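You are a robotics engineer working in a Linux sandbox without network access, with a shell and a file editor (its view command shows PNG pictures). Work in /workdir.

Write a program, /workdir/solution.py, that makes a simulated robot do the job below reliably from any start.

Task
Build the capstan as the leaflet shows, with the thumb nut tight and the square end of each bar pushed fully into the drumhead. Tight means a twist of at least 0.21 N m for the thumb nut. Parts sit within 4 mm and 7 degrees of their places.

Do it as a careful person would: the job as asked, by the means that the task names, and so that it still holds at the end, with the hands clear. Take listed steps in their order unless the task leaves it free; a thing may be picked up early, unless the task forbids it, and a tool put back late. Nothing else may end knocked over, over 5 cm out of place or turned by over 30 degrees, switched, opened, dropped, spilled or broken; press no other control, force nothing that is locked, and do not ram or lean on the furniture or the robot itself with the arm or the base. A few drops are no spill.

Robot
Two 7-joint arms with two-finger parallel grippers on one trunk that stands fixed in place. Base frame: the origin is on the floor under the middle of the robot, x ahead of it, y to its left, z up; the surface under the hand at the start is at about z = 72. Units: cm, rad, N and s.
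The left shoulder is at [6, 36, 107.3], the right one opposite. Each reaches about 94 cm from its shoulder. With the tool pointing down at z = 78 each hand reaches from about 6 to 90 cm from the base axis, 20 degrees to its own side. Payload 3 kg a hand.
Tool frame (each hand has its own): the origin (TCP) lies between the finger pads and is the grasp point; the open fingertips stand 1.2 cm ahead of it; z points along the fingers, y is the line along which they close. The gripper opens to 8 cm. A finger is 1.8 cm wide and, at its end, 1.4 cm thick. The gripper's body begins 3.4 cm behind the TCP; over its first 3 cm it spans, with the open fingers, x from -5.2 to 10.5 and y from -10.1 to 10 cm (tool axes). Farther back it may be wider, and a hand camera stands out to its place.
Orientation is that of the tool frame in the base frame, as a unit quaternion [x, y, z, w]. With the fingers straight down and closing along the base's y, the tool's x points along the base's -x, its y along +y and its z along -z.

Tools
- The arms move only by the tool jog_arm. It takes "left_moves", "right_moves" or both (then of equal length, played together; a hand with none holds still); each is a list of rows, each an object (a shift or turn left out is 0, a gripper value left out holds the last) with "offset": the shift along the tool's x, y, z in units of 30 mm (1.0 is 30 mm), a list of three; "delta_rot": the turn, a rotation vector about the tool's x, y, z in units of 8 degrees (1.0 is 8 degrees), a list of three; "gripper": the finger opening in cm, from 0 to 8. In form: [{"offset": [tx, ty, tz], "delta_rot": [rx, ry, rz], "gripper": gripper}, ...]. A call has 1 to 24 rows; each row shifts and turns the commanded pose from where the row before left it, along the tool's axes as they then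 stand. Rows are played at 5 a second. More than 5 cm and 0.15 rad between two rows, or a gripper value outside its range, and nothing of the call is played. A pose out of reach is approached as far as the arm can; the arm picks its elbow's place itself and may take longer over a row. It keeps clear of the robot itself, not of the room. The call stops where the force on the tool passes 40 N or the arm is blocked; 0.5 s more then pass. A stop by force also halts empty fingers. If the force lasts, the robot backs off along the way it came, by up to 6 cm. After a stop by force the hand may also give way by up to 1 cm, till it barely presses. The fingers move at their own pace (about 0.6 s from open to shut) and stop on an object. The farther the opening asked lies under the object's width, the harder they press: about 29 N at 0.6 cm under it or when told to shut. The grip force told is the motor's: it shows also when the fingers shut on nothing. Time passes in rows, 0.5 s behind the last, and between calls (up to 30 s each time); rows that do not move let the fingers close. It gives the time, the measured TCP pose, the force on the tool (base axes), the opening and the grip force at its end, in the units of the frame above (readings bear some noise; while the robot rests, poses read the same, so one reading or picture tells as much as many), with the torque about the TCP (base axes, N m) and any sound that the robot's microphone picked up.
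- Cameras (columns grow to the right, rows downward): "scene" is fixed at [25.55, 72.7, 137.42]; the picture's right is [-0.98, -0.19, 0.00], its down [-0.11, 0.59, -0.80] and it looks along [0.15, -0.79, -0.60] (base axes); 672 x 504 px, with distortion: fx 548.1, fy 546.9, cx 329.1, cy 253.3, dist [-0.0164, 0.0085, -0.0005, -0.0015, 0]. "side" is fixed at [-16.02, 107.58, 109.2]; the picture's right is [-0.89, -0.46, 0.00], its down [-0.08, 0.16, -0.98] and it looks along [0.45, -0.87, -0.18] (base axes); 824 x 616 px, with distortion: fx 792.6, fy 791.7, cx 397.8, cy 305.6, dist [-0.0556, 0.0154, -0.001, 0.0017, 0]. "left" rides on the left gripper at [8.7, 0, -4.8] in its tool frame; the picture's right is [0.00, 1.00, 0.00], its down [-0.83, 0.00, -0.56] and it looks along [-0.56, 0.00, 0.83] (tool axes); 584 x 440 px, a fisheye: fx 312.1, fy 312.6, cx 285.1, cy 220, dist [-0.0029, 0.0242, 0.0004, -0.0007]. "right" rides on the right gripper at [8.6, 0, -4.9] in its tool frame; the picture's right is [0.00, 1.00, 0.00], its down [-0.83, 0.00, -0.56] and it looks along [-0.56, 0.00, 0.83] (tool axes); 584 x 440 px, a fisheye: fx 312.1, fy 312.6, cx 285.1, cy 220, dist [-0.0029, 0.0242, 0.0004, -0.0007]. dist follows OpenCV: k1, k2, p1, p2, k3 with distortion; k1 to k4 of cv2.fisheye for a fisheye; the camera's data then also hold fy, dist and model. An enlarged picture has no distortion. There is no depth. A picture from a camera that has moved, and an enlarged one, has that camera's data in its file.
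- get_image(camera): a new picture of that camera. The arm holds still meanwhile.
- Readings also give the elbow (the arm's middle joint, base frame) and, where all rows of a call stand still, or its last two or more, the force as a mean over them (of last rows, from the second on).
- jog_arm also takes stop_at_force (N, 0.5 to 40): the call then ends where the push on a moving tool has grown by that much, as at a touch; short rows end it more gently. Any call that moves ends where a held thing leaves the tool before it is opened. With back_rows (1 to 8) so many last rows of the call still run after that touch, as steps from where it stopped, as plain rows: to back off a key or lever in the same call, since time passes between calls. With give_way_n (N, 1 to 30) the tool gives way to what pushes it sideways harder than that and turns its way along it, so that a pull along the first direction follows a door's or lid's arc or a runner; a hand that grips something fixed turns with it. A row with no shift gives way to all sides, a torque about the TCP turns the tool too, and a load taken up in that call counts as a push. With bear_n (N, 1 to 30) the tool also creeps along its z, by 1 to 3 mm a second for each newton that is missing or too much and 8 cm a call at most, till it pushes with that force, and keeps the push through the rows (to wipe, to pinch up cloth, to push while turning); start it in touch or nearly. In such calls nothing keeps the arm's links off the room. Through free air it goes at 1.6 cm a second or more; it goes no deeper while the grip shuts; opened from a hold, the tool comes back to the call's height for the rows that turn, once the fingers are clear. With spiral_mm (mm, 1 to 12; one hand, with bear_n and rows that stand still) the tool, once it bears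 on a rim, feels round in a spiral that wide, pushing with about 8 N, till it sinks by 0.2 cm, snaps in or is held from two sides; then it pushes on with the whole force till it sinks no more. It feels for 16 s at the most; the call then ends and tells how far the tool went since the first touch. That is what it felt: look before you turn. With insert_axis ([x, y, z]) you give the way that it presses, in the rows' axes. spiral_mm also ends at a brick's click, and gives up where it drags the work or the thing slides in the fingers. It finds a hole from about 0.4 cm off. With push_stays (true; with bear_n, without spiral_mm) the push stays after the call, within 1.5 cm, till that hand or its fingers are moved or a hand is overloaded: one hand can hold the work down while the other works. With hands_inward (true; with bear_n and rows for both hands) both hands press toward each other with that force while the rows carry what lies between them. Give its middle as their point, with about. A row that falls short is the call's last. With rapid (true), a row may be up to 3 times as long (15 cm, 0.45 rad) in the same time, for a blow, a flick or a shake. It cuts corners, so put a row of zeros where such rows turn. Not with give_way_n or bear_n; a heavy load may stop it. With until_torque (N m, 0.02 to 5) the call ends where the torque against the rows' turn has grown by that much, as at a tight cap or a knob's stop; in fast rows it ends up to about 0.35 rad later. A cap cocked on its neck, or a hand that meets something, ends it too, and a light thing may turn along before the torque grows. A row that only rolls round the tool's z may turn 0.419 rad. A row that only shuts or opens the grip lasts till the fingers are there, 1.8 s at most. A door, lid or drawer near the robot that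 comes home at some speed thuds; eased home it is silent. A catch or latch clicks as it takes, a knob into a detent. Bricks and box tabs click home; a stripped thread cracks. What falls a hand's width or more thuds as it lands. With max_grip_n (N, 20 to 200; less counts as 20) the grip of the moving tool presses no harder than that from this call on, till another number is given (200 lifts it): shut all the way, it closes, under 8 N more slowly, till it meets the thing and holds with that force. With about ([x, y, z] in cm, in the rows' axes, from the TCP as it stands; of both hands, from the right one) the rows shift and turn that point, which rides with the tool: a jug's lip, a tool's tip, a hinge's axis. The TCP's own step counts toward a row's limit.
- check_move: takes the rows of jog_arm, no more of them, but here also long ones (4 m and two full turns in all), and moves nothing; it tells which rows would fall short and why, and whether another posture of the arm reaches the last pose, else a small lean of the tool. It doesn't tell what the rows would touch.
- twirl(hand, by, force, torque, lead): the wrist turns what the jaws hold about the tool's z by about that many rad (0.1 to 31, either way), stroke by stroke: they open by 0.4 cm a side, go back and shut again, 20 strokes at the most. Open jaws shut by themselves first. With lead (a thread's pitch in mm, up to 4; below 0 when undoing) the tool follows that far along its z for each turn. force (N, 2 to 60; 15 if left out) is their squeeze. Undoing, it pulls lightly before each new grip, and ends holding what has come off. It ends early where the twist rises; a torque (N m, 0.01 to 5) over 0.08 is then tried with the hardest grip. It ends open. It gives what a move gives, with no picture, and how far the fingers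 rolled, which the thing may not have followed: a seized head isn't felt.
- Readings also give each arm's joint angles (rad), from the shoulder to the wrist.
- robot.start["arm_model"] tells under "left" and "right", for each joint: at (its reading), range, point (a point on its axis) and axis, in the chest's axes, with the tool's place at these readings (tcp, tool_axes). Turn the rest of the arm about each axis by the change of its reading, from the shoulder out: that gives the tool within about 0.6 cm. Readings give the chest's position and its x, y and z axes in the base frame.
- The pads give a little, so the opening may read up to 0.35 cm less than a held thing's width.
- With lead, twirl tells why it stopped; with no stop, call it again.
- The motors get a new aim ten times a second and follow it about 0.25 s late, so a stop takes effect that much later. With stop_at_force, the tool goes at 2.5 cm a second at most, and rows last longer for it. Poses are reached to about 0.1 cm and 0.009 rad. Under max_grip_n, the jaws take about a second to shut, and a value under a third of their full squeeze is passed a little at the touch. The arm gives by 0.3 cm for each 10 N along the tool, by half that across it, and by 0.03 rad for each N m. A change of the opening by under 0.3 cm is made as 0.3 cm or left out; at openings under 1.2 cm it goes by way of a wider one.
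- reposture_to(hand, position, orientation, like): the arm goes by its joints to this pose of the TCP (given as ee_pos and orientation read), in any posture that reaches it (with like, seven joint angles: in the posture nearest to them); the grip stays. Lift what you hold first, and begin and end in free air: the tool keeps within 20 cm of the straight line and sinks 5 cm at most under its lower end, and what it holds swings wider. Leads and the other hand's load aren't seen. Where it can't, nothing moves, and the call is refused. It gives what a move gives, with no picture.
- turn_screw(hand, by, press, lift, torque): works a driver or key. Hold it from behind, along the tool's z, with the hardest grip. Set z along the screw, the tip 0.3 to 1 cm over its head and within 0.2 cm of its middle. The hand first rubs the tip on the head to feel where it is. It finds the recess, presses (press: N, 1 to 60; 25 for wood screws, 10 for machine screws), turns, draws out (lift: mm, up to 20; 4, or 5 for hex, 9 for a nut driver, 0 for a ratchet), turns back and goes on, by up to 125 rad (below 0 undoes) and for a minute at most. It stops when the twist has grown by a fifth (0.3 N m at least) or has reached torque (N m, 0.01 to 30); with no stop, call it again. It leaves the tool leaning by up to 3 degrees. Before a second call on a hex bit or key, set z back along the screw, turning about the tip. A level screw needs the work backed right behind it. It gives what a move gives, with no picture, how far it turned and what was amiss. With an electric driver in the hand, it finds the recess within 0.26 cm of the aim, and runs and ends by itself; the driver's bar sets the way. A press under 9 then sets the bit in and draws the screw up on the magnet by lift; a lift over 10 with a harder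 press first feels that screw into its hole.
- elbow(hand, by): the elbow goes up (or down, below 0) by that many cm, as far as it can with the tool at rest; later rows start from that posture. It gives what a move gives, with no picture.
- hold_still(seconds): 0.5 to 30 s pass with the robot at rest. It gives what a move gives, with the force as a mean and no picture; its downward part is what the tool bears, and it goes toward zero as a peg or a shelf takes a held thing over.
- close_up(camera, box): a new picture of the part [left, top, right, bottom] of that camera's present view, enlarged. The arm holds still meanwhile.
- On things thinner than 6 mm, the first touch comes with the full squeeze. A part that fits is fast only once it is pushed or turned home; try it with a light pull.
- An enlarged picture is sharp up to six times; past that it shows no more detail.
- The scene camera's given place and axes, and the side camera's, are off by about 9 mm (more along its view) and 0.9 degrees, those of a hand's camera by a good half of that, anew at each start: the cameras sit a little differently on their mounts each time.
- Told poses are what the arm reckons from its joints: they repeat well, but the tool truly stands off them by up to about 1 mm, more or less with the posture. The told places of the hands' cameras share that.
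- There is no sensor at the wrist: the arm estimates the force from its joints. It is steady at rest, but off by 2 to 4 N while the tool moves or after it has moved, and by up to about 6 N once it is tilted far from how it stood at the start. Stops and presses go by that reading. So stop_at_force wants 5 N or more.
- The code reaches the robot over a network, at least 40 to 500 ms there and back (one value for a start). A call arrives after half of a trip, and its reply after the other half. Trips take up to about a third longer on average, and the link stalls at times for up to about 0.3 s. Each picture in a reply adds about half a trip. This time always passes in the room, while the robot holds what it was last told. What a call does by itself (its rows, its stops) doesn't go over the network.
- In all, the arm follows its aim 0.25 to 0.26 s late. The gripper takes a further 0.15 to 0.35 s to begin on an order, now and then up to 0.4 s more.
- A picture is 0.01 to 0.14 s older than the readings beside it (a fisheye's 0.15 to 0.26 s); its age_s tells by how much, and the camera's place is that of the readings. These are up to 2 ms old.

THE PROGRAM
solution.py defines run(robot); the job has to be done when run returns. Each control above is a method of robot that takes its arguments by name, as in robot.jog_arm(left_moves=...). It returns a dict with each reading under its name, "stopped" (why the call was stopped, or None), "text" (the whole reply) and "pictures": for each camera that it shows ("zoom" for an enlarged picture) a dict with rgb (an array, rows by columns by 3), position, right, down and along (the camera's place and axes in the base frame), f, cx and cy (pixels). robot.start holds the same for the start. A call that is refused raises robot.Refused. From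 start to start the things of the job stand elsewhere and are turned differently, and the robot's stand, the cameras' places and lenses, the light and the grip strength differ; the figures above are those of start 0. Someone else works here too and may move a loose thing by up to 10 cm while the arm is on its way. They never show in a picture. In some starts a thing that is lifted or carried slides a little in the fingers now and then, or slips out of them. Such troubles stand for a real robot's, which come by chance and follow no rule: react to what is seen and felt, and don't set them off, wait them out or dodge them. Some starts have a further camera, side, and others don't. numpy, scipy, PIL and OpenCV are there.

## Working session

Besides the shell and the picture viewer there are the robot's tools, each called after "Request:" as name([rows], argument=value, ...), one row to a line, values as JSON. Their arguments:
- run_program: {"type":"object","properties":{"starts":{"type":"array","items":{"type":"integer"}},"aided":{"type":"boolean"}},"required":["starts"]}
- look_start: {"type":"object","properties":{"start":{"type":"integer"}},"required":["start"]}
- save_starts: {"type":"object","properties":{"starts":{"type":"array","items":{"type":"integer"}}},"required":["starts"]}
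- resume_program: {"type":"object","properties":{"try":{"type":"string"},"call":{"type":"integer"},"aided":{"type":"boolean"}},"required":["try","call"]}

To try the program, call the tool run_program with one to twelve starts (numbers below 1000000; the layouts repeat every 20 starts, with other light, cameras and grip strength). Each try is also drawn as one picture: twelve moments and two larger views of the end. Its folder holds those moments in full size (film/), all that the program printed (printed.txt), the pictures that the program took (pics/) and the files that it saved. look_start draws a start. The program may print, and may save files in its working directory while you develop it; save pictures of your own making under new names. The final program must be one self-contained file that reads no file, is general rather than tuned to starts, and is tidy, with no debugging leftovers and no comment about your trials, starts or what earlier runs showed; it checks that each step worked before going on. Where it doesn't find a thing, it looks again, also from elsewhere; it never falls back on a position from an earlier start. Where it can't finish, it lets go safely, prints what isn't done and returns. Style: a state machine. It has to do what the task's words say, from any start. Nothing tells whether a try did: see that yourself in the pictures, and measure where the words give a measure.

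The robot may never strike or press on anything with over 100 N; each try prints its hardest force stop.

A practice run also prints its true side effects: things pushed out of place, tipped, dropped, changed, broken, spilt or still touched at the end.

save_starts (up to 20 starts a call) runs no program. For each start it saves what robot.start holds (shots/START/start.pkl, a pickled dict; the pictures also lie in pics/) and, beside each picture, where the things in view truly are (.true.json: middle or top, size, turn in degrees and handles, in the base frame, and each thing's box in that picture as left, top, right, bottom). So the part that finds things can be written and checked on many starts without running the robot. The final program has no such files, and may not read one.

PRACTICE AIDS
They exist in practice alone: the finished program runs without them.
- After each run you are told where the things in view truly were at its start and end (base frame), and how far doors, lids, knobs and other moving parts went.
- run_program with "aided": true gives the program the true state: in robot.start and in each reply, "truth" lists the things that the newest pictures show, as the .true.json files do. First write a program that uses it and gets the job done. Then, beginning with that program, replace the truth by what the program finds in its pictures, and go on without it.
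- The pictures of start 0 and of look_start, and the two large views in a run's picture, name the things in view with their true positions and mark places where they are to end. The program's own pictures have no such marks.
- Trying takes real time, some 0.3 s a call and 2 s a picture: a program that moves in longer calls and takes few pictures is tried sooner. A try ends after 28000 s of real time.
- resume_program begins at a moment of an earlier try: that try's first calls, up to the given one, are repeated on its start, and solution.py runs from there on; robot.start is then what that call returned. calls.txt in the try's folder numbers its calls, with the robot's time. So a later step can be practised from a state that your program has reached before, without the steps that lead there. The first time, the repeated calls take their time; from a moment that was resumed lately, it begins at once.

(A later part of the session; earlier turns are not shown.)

View /workdir/m_scene.png

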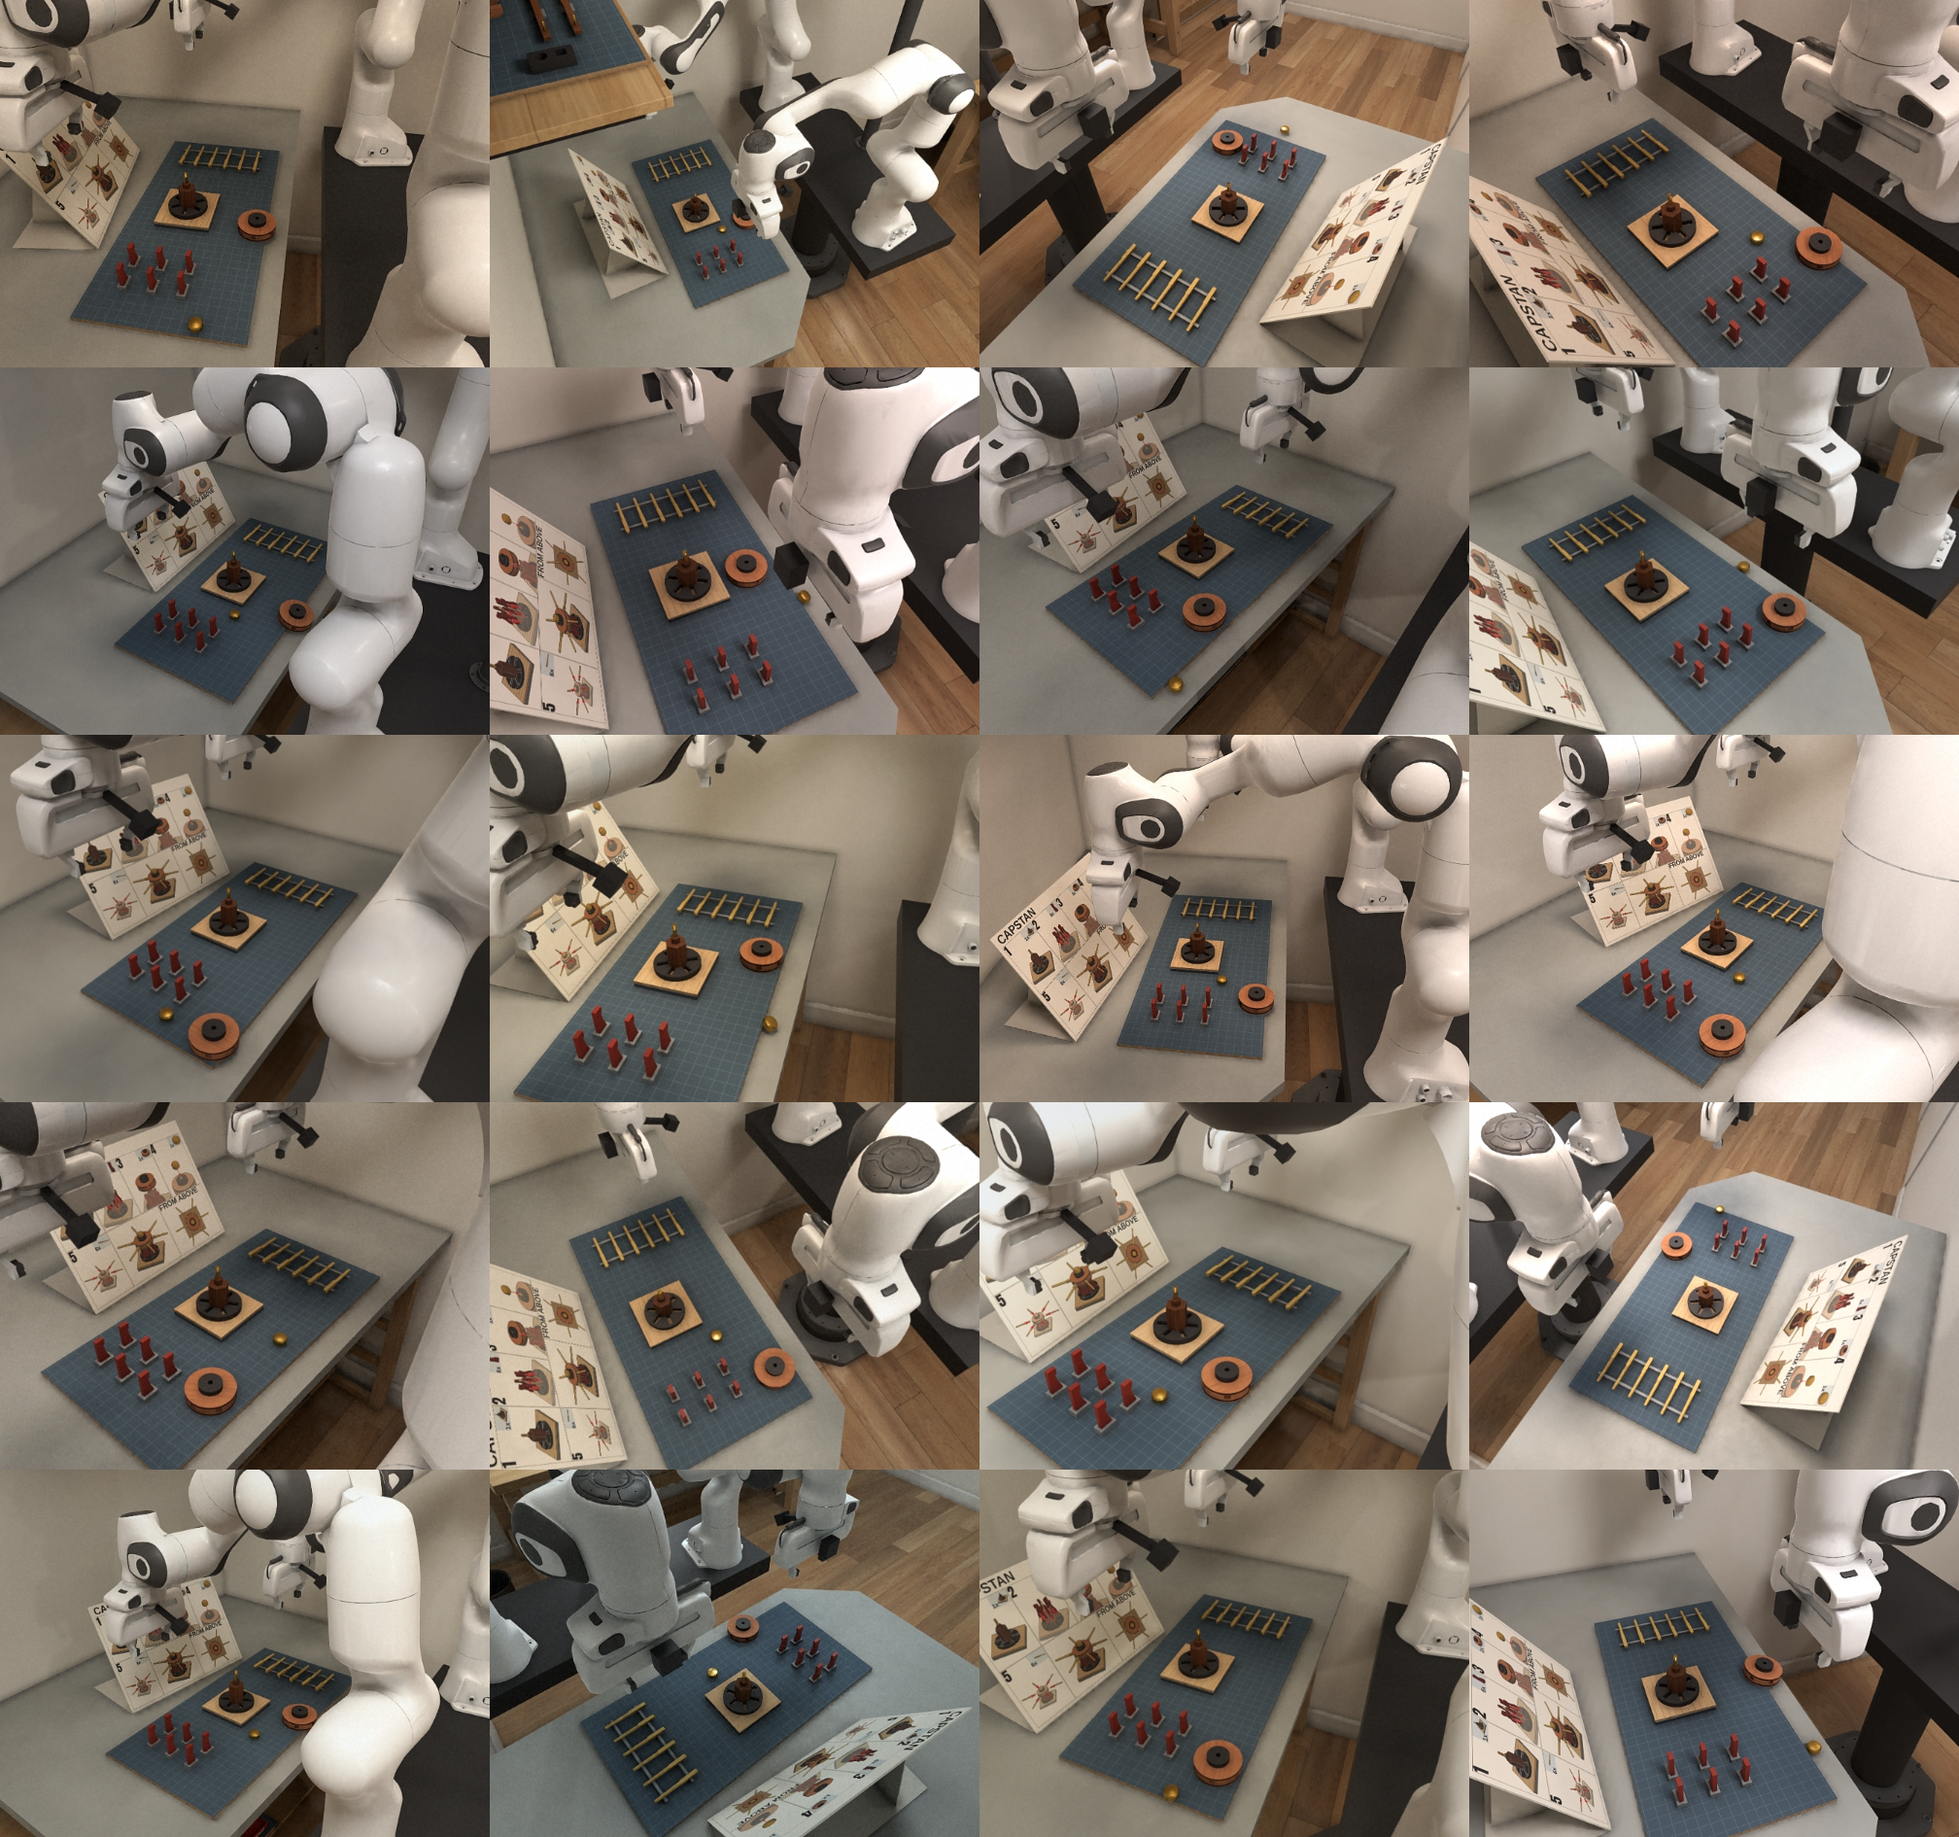

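```bash
mkdir -p /workdir/dev; cd /workdir; cat > dev/base0.py <<'EOF'
import numpy as np, cv2, pickle, json, time
from scipy.spatial.transform import Rotation as Rot
DOWN = np.array([[-1.,0,0],[0,1,0],[0,0,-1]])
def Rz(a): return Rot.from_euler('z',a,degrees=True).as_matrix()
def Ry(a): return Rot.from_euler('y',a,degrees=True).as_matrix()
def Rx(a): return Rot.from_euler('x',a,degrees=True).as_matrix()
class B:
    def __init__(s,robot):
        s.r=robot; s.last=robot.start; s.n=0
    def pose(s,h):
        return np.array(s.last[h+'_ee_pos'],float), Rot.from_quat(s.last[h+'_orientation']).as_matrix()
    def rows(s,p0,R0,p1,R1,step=4.5,rstep=0.14,grip=None):
        rv=Rot.from_matrix(R0.T@R1).as_rotvec()
        n=max(1,int(np.ceil(np.linalg.norm(p1-p0)/step)),int(np.ceil(np.linalg.norm(rv)/rstep)))
        out=[];R=R0
        for i in range(n):
            row={'offset':(R.T@(p1-p0)/n/3).tolist(),'delta_rot':(np.degrees(rv/n)/8).tolist()}
            if grip is not None: row['gripper']=grip
            out.append(row); R=R@Rot.from_rotvec(rv/n).as_matrix()
        return out
    def move(s,h,p,R=None,grip=None,step=4.5,rstep=0.14,**kw):
        p0,R0=s.pose(h); p=np.array(p,float)
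        if R is None:R=R0
        rows=s.rows(p0,R0,p,R,step,rstep,grip)
        for i in range(0,len(rows),24):
            s.last=s.r.jog_arm(**{h+'_moves':rows[i:i+24]},**kw)
            if s.last['stopped']: break
        q,Q=s.pose(h)
        print('move',h,np.round(p,2),'err',np.round(q-p,3),np.round(np.degrees(Rot.from_matrix(Q@R.T).as_rotvec()),2),'F',s.last[h+'_ft_force'],'M',s.last[h+'_moment'],'w',s.last[h+'_grip_width'],'t',s.last['t'],s.last['stopped'],list(s.last.get('pictures',{})))
        return s.last
    def grip(s,h,w,n=4,**kw):
        s.last=s.r.jog_arm(**{h+'_moves':[{'gripper':w}]*n},**kw)
        print('grip',h,w,s.last[h+'_grip_width'],s.last[h+'_gripper_force'],'F',s.last[h+'_ft_force'],s.last['t'],s.last['stopped'])
    def save(s,name,d):
        pickle.dump(d,open(name+'.pkl','wb'))
        for k,v in d['pictures'].items(): cv2.imwrite(f'{name}_{k}.png',v['rgb'][:,:,::-1])
    def img(s,cam,name):
        d=s.r.get_image(camera=cam); s.save(name,d); return d
    def zoom(s,cam,box,name):
        d=s.r.close_up(camera=cam,box=box); s.save(name,d); return d
EOF
cat dev/base0.py - > solution.py <<'EOF'
def run(robot):
    b=B(robot)
    d=b.zoom('side',[110,215,330,410],'leaf_side')
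    print({k:v for k,v in d.items() if k!='pictures'})
    print({k:(v if k!='rgb' else v.shape) for k,v in d['pictures']['zoom'].items()})
    b.move('left',[45,35,105],DOWN)
    print(b.last['text'])
    b.move('right',[56,-5,106],DOWN)
    b.img('right','leaf_r')
    b.zoom('right',[120,100,480,440],'leaf_rz')
    b.move('right',[50,-5,106],Ry(-20)@DOWN)
    b.img('right','leaf_r2')
    b.move('right',[45,0,95],DOWN)
    b.img('right','barrel1')
    b.zoom('right',[200,80,380,260],'barrel1z')
    b.move('right',[44,-24,85],DOWN)
    b.img('right','bars1')
    b.move('left',[48,21,88],DOWN)
    b.img('left','whelps1')
    b.zoom('side',[200,370,340,450],'whelps_side')
    b.zoom('side',[280,310,480,430],'barrel_side')
EOF
```

```text
(no output)
```

Request:
run_program(starts=[0], aided=true)

```text
start 0: the program ran to its end; ended at 13 s after 16 calls; force stops 0; side effects: none; picture: runs/002_start0/film.png
truly, at the start (base frame, cm): capstan whelp middle [55.5, 18.5, 75.8], turned -90.0 degrees; capstan whelp middle [55.5, 24.0, 75.8], turned -90.0 degrees; capstan whelp middle [49.5, 18.5, 75.8], turned -90.0 degrees; capstan whelp middle [49.5, 24.0, 75.8], turned -90.0 degrees; capstan whelp middle [43.5, 18.5, 75.8], turned -90.0 degrees; capstan whelp middle [43.5, 24.0, 75.8], turned -90.0 degrees; drumhead middle [31.8, 3.1, 74.5], turned 87.0 degrees; capstan bar middle [56.5, -24.0, 74.1], turned -90.0 degrees; capstan bar middle [52.3, -24.0, 74.1], turned -90.0 degrees; capstan bar middle [48.1, -24.0, 74.1], turned -90.0 degrees; capstan bar middle [43.9, -24.0, 74.1], turned -90.0 degrees; capstan bar middle [39.7, -24.0, 74.1], turned -90.0 degrees; capstan bar middle [35.5, -24.0, 74.1], turned -90.0 degrees; thumb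 nut middle [39.1, 31.1, 73.8], turned -21.0 degrees; capstan barrel middle [49.0, 0.0, 78.7], turned -90.0 degrees; capstan leaflet middle [78.0, -4.0, 85.3], turned -81.0 degrees
truly, at the end (base frame, cm): capstan whelp middle [55.5, 18.5, 75.8], turned -90.0 degrees; capstan whelp middle [55.5, 24.0, 75.8], turned -90.0 degrees; capstan whelp middle [49.5, 18.5, 75.8], turned -90.0 degrees; capstan whelp middle [49.5, 24.0, 75.8], turned -90.0 degrees; capstan whelp middle [43.5, 18.5, 75.8], turned -90.0 degrees; capstan whelp middle [43.5, 24.0, 75.8], turned -90.0 degrees; drumhead middle [31.8, 3.1, 74.5], turned 87.0 degrees; capstan bar middle [56.5, -24.0, 74.1], turned -90.0 degrees; capstan bar middle [52.3, -24.0, 74.1], turned -90.0 degrees; capstan bar middle [48.1, -24.0, 74.1], turned -90.0 degrees; capstan bar middle [43.9, -24.0, 74.1], turned -90.0 degrees; capstan bar middle [39.7, -24.0, 74.1], turned -90.0 degrees; capstan bar middle [35.5, -24.0, 74.1], turned -90.0 degrees; thumb nut middle [39.1, 31.1, 73.8], turned -21.0 degrees; capstan barrel middle [49.0, 0.0, 78.7], turned -90.0 degrees; capstan board middle [46.0, 0.0, 72.9], turned -90.0 degrees
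z': [73.7, 74.5]}, {'name': 'capstan bar', 'centre': [39.7, -24.0, 74.1], 'size': [10.4, 0.8, 0.8], 'yaw': -90.0, 'tilt': 0, 'foot_top_z': [73.7, 74.5]}, {'name': 'capstan bar', 'centre': [35.5, -24.0, 74.1], 'size': [10.4, 0.8, 0.8], 'yaw': -90.0, 'tilt': 0, 'foot_top_z': [73.7, 74.5]}, {'name': 'thumb nut', 'centre': [39.1, 31.1, 73.8], 'size': [2.8, 2.8, 1.8], 'yaw': -21.0, 'tilt': 0, 'foot_top_z': [72.9, 74.7]}, {'name': 'capstan barrel', 'centre': [49.0, 0.0, 78.7], 'size': [13.0, 13.0, 11.7], 'yaw': -90.0, 'tilt': 0, 'foot_top_z': [72.9, 84.6]}, {'name': 'capstan leaflet', 'centre': [78.0, -4.0, 85.3], 'size': [42.0, 19.3, 26.5], 'yaw': -81.0, 'tilt': 0, 'foot_top_z': [72.0, 98.5]}]}
{'position': array([-16.02, 107.58, 109.2 ]), 'right': array([-0.8882, -0.4594,  0.    ]), 'down': array([-0.0825,  0.1595, -0.9837]), 'along': array([ 0.4519, -0.8738, -0.1796]), 'f': 2465.7, 'cx': 969.8, 'cy': 284.3, 'age_s': 0.1, 'rgb': (613, 824, 3)}
move left [ 45.  35. 105.] err [ 0.14 -0.1   0.03] [0. 0. 0.] F [0.5, 1.9, -2.7] M [-0.2, -0.04, -0.01] w 8.01 t 2.6 None []
t: 2.6
left_ee_pos: [45.14, 34.9, 105.03]
left_orientation: [0.0, 1.0, 0.0, 0.0]
left_ft_force: [0.5, 1.9, -2.7]
left_moment: [-0.2, -0.04, -0.01]
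left_grip_width: 8.01
left_gripper_force: 0.0
left_joint angles: [0.044, -0.456, -0.014, 2.592, -0.009, 1.007, 0.035]
left_elbow: [-0.5, 36.4, 139.29]
right_ee_pos: [51.75, -24.08, 107.69]
right_orientation: [0.0, 1.0, 0.0, 0.0]
right_ft_force: [0.4, 0.1, 0.6]
right_moment: [0.07, 0.06, 0.09]
right_grip_width: 8.01
right_gripper_force: 0.1
right_joint angles: [0.124, -0.229, 0.126, 2.307, 0.031, 1.061, 0.229]
right_elbow: [6.7, -34.91, 139.89]
left joints allow a turn about the tool's z of: [4.538, -2.967]
chest position: [-0.0, -0.01, 107.31]
chest axes: [[1.0, 0.0, 0.0], [0.0, 1.0, 0.0], [0.0, 0.0, 1.0]]
move right [ 56.  -5. 106.] err [-0.09  0.04 -0.01] [-0.23  0.11  0.  ] F [-0.5, -0.3, 1.0] M [-0.07, -0.24, -0.08] w 8.01 t 4.2 None []
move right [ 50.  -5. 106.] err [ 0.04 -0.01 -0.1 ] [ 0.15 -0.04 -0.21] F [1.0, 0.9, 0.6] M [-0.15, 0.15, -0.13] w 8.01 t 5.9 None []
move right [45.  0. 95.] err [-0.01  0.06  0.08] [ 0.11 -0.34  0.11] F [0.2, 0.1, 1.5] M [0.15, 0.17, 0.05] w 8.01 t 7.4 None []
move right [ 44. -24.  85.] err [-0.04 -0.07 -0.01] [0.23 0.11 0.34] F [0.3, 1.2, 0.7] M [0.07, 0.21, 0.05] w 8.01 t 9.7 None []
move left [48. 21. 88.] err [-0.08  0.07  0.04] [0.   0.   0.11] F [-1.7, 2.6, -3.9] M [-0.22, -0.11, -0.04] w 8.01 t 12.4 None []
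```

```bash
cd /workdir; ls runs/002_start0 runs/002_start0/*/; cat runs/002_start0/calls.txt | cut -c1-200
```

```text
runs/002_start0:
barrel1.pkl
barrel1_right.png
barrel1z.pkl
barrel1z_zoom.png
barrel_side.pkl
barrel_side_zoom.png
bars1.pkl
bars1_right.png
calls.txt
film
film.png
leaf_r.pkl
leaf_r2.pkl
leaf_r2_right.png
leaf_r_right.png
leaf_rz.pkl
leaf_rz_zoom.png
leaf_side.pkl
leaf_side_zoom.png
pics
printed.txt
solution.py
whelps1.pkl
whelps1_left.png
whelps_side.pkl
whelps_side_zoom.png

runs/002_start0/film/:
00_0s.png
01_0s.png
02_6s.png
03_6s.png
04_6s.png
05_6s.png
06_12s.png
07_12s.png
08_12s.png
09_12s.png
10_13s.png
11_13s.png

runs/002_start0/pics/:
000_left.json
000_left.png
000_right.json
000_right.png
000_scene.json
000_scene.png
000_side.json
000_side.png
001_zoom.json
001_zoom.png
004_right.json
004_right.png
005_zoom.json
005_zoom.png
008_right.json
008_right.png
010_right.json
010_right.png
011_zoom.json
011_zoom.png
013_right.json
013_right.png
016_left.json
016_left.png
017_zoom.json
017_zoom.png
018_zoom.json
018_zoom.png
1 0.1 s close_up
2 2.6 s jog_arm
3 4.2 s jog_arm
4 4.4 s get_image
5 4.6 s close_up
6 5.9 s jog_arm
7 6.1 s get_image
8 7.4 s jog_arm
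9 7.5 s get_image
10 7.8 s close_up
11 9.7 s jog_arm
12 9.9 s get_image
13 12.4 s jog_arm
14 12.5 s get_image
15 12.7 s close_up
16 13.0 s close_up
```

View /workdir/runs/002_start0/leaf_side_zoom.png

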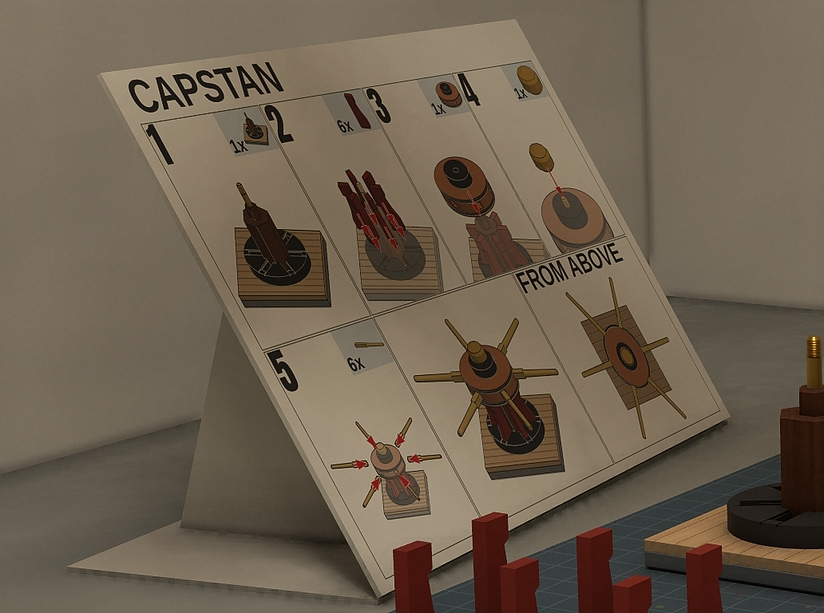

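View /workdir/runs/002_start0/leaf_r2_right.png

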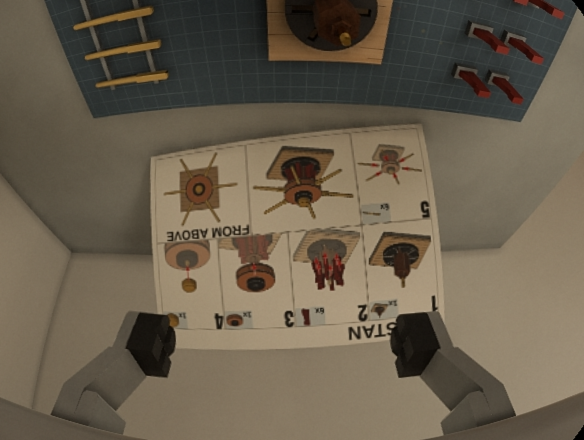

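View /workdir/runs/002_start0/barrel1_right.png

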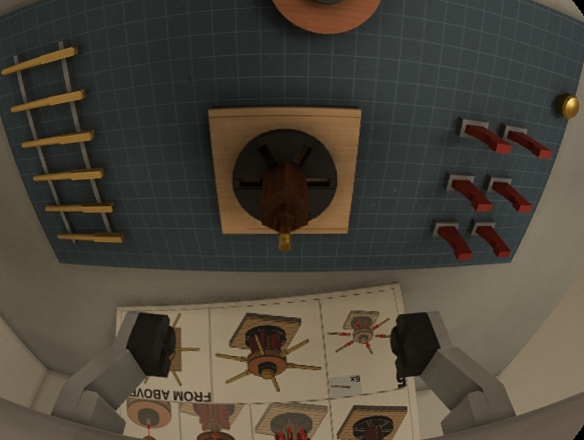

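View /workdir/runs/002_start0/barrel_side_zoom.png

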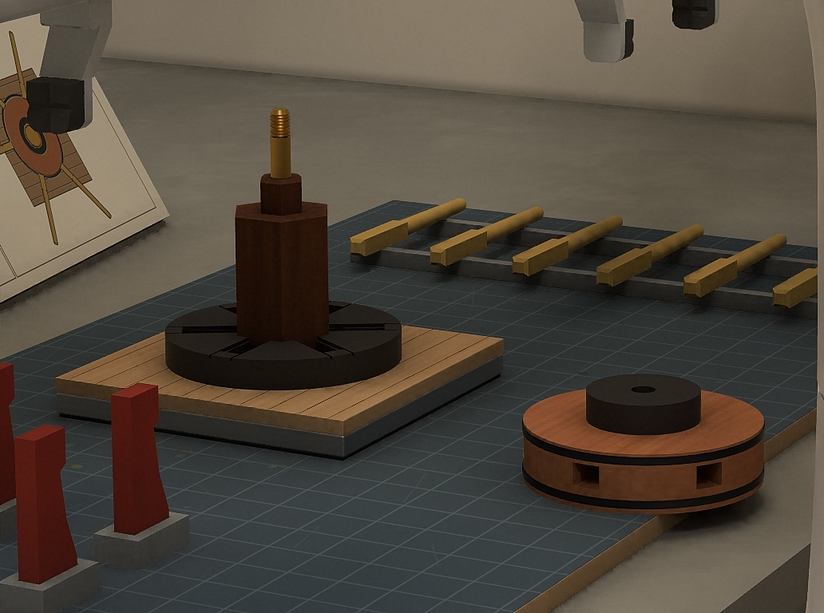

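View /workdir/runs/002_start0/whelps_side_zoom.png

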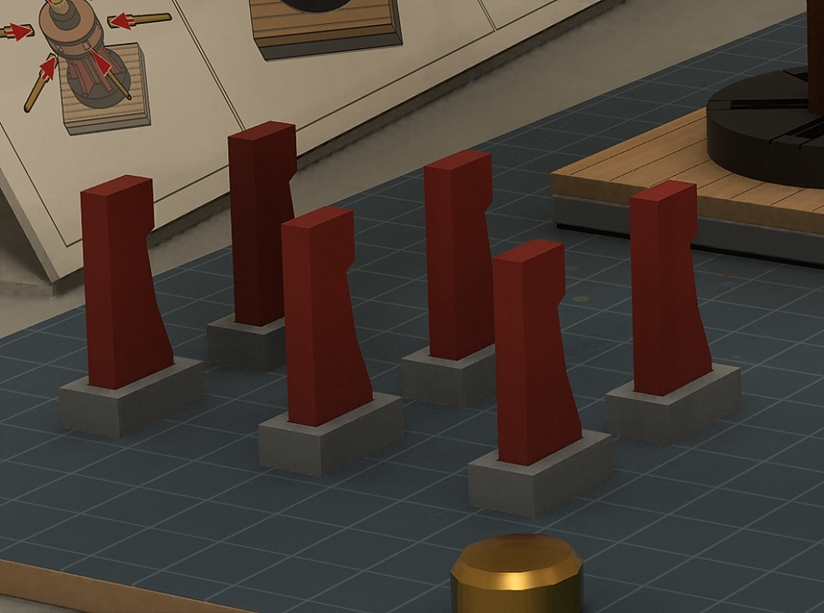

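View /workdir/runs/002_start0/bars1_right.png

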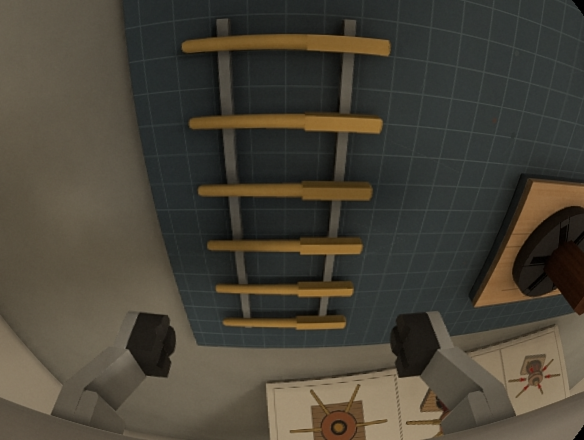

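```bash
cd /workdir; cat dev/base0.py - > solution.py <<'EOF'
def run(robot):
    b=B(robot)
    b.move('left',[45,40,105],DOWN)
    b.move('right',[56,-8,106],Rz(9)@Ry(-25)@DOWN)
    b.img('right','leaf')
    for i,(x,y) in enumerate([(110,60),(270,60),(110,180),(270,180)]):
        b.zoom('right',[x,y,x+200,y+150],f'leaf{i}')
    b.move('right',[50,0,100],DOWN)
    b.move('right',[52,0,94],Ry(34)@DOWN)
    b.img('right','top')
    b.zoom('right',[185,100,385,300],'topz')
    b.move('right',[46,0,88],DOWN)
    b.img('right','barrel2')
    b.zoom('right',[185,120,385,320],'barrel2z')
    b.move('right',[46,0,95],DOWN)
    b.move('right',[36,3,88],Ry(25)@DOWN)
    b.img('right','drum')
    b.zoom('right',[185,100,385,300],'drumz')
    b.move('right',[44,-24,95],DOWN)
    b.move('right',[46,-24,82],Ry(25)@DOWN)
    b.img('right','bars')
    b.zoom('right',[185,140,425,260],'barsz')
    b.move('left',[46,21,95],DOWN)
    b.move('left',[46,21,84],Rz(-90)@DOWN)
    b.img('left','w1')
    b.move('left',[44,21,84],DOWN)
    b.img('left','w2')
    b.zoom('left',[185,100,385,300],'w2z')
    b.move('left',[40,31,80],DOWN)
    b.img('left','nut')
    b.zoom('left',[235,140,335,240],'nutz')
    b.move('left',[40,31,100],DOWN)
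    b.zoom('side',[310,310,400,400],'barrel_side')
    b.zoom('side',[390,370,480,440],'drum_side')
    b.zoom('side',[340,330,430,390],'bars_side')
    b.zoom('side',[260,420,320,480],'nut_side')
EOF
cat > dev/mont.py <<'EOF'
import sys,cv2,numpy as np
out=sys.argv[1]; cols=int(sys.argv[2]); H=int(sys.argv[3]); g=float(sys.argv[4])
ims=[cv2.imread(f) for f in sys.argv[5:]]
ims=[cv2.resize(i,(int(i.shape[1]*H/i.shape[0]),H),interpolation=cv2.INTER_AREA if i.shape[0]>H else cv2.INTER_CUBIC) for i in ims]
ims=[(255*(i/255.)**g).astype(np.uint8) for i in ims]
rows=[np.hstack(ims[i:i+cols]) for i in range(0,len(ims),cols)]
W=max(r.shape[1] for r in rows)
cv2.imwrite(out,np.vstack([np.pad(r,((0,0),(0,W-r.shape[1]),(0,0))) for r in rows]))
EOF
```

```text
(no output)
```

Request:
run_program(starts=[0])

```text
start 0: the program ran to its end; ended at 34 s after 36 calls; force stops 0; side effects: none; picture: runs/003_start0/film.png
truly, at the start (base frame, cm): capstan whelp middle [55.5, 18.5, 75.8], turned -90.0 degrees; capstan whelp middle [55.5, 24.0, 75.8], turned -90.0 degrees; capstan whelp middle [49.5, 18.5, 75.8], turned -90.0 degrees; capstan whelp middle [49.5, 24.0, 75.8], turned -90.0 degrees; capstan whelp middle [43.5, 18.5, 75.8], turned -90.0 degrees; capstan whelp middle [43.5, 24.0, 75.8], turned -90.0 degrees; drumhead middle [31.8, 3.1, 74.5], turned 87.0 degrees; capstan bar middle [56.5, -24.0, 74.1], turned -90.0 degrees; capstan bar middle [52.3, -24.0, 74.1], turned -90.0 degrees; capstan bar middle [48.1, -24.0, 74.1], turned -90.0 degrees; capstan bar middle [43.9, -24.0, 74.1], turned -90.0 degrees; capstan bar middle [39.7, -24.0, 74.1], turned -90.0 degrees; capstan bar middle [35.5, -24.0, 74.1], turned -90.0 degrees; thumb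 nut middle [39.1, 31.1, 73.8], turned -21.0 degrees; capstan barrel middle [49.0, 0.0, 78.7], turned -90.0 degrees; capstan leaflet middle [78.0, -4.0, 85.3], turned -81.0 degrees
truly, at the end (base frame, cm): capstan whelp middle [55.5, 18.5, 75.8], turned -90.0 degrees; capstan whelp middle [55.5, 24.0, 75.8], turned -90.0 degrees; capstan whelp middle [49.5, 18.5, 75.8], turned -90.0 degrees; capstan whelp middle [49.5, 24.0, 75.8], turned -90.0 degrees; capstan whelp middle [43.5, 18.5, 75.8], turned -90.0 degrees; capstan whelp middle [43.5, 24.0, 75.8], turned -90.0 degrees; drumhead middle [31.8, 3.1, 74.5], turned 87.0 degrees; capstan bar middle [56.5, -24.0, 74.1], turned -90.0 degrees; capstan bar middle [52.3, -24.0, 74.1], turned -90.0 degrees; capstan bar middle [48.1, -24.0, 74.1], turned -90.0 degrees; capstan bar middle [43.9, -24.0, 74.1], turned -90.0 degrees; capstan bar middle [39.7, -24.0, 74.1], turned -90.0 degrees; capstan bar middle [35.5, -24.0, 74.1], turned -90.0 degrees; thumb nut middle [39.1, 31.1, 73.8], turned -21.0 degrees; capstan barrel middle [49.0, 0.0, 78.7], turned -90.0 degrees; capstan board middle [46.0, 0.0, 72.9], turned -90.0 degrees
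move left [ 45.  40. 105.] err [ 0.13 -0.09  0.03] [0. 0. 0.] F [0.4, 1.9, -2.7] M [-0.21, -0.06, -0.03] w 8.01 t 2.6 None []
move right [ 56.  -8. 106.] err [-0.11  0.04 -0.03] [-0.06  0.32  0.16] F [1.3, 1.6, 1.0] M [-0.14, 0.09, -0.26] w 8.01 t 4.1 None []
move right [ 50.   0. 100.] err [ 0.05 -0.    0.03] [-0.23 -0.34  0.  ] F [1.2, 0.7, -0.3] M [0.06, 0.09, 0.21] w 8.01 t 6.8 None []
move right [52.  0. 94.] err [ 0.04 -0.02 -0.07] [ 0.44 -0.17 -0.13] F [0.0, -0.5, 1.2] M [0.06, -0.11, -0.15] w 8.01 t 8.4 None []
move right [46.  0. 88.] err [ 0.01 -0.01  0.04] [ 0.    0.23 -0.11] F [0.1, 0.2, 0.4] M [-0.13, 0.06, 0.13] w 8.01 t 10.8 None []
move right [46.  0. 95.] err [-0.01  0.02 -0.02] [ 0.    0.23 -0.11] F [0.7, -0.1, -0.4] M [-0.03, 0.11, 0.05] w 8.01 t 12.3 None []
move right [36.  3. 88.] err [ 0.02 -0.05 -0.05] [-0.01 -0.63  0.47] F [0.9, -0.5, 0.3] M [0.05, 0.08, 0.0] w 8.01 t 13.7 None []
move right [ 44. -24.  95.] err [-0.07 -0.08 -0.01] [-0.11  0.46 -0.46] F [1.0, 0.7, 1.1] M [-0.17, 0.23, -0.04] w 8.01 t 16.2 None []
move right [ 46. -24.  82.] err [-0.01  0.04  0.05] [-0.04  0.07  0.36] F [-0.3, -0.9, 0.6] M [0.08, -0.03, -0.13] w 8.01 t 17.6 None []
move left [46. 21. 95.] err [-0.05  0.09  0.03] [0. 0. 0.] F [-2.1, 0.5, -1.8] M [-0.05, -0.28, 0.03] w 8.01 t 20.6 None []
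move left [46. 21. 84.] err [-0.04 -0.03 -0.01] [-0.16  0.16  0.16] F [-2.1, 2.2, -4.6] M [-0.27, -0.19, 0.03] w 8.01 t 24.4 None []
move left [44. 21. 84.] err [ 0.   -0.06 -0.06] [ 0.34 -0.23  0.11] F [-0.4, -0.5, -0.8] M [0.03, -0.15, -0.07] w 8.01 t 27.7 None []
move left [40. 31. 80.] err [ 0.06  0.02 -0.01] [-0.11  0.23 -0.11] F [-2.3, 1.2, -2.1] M [-0.06, -0.34, 0.0] w 8.01 t 30.2 None []
move left [ 40.  31. 100.] err [-0.05  0.05 -0.02] [-0.11 -0.34 -0.11] F [-0.8, 1.6, -3.6] M [-0.15, -0.09, -0.04] w 8.01 t 32.4 None []
```

```bash
cd /workdir/runs/003_start0; python3 - <<'EOF'
import cv2
for i in range(4):
    im=cv2.imread(f'leaf{i}_zoom.png'); print(im.shape); cv2.imwrite(f'l{i}.png',im[::-1,::-1])
EOF
python3 ../../dev/mont.py /workdir/m1.png 2 440 0.7 l3.png l2.png l1.png l0.png
python3 ../../dev/mont.py /workdir/m2.png 3 440 0.55 topz_zoom.png barrel2z_zoom.png drumz_zoom.png w2z_zoom.png nutz_zoom.png  nut_side_zoom.png
python3 ../../dev/mont.py /workdir/m3.png 2 500 0.6 barrel_side_zoom.png drum_side_zoom.png bars_side_zoom.png barsz_zoom.png
```

```text
(584, 584, 3)
(584, 584, 3)
(584, 584, 3)
(584, 584, 3)
```

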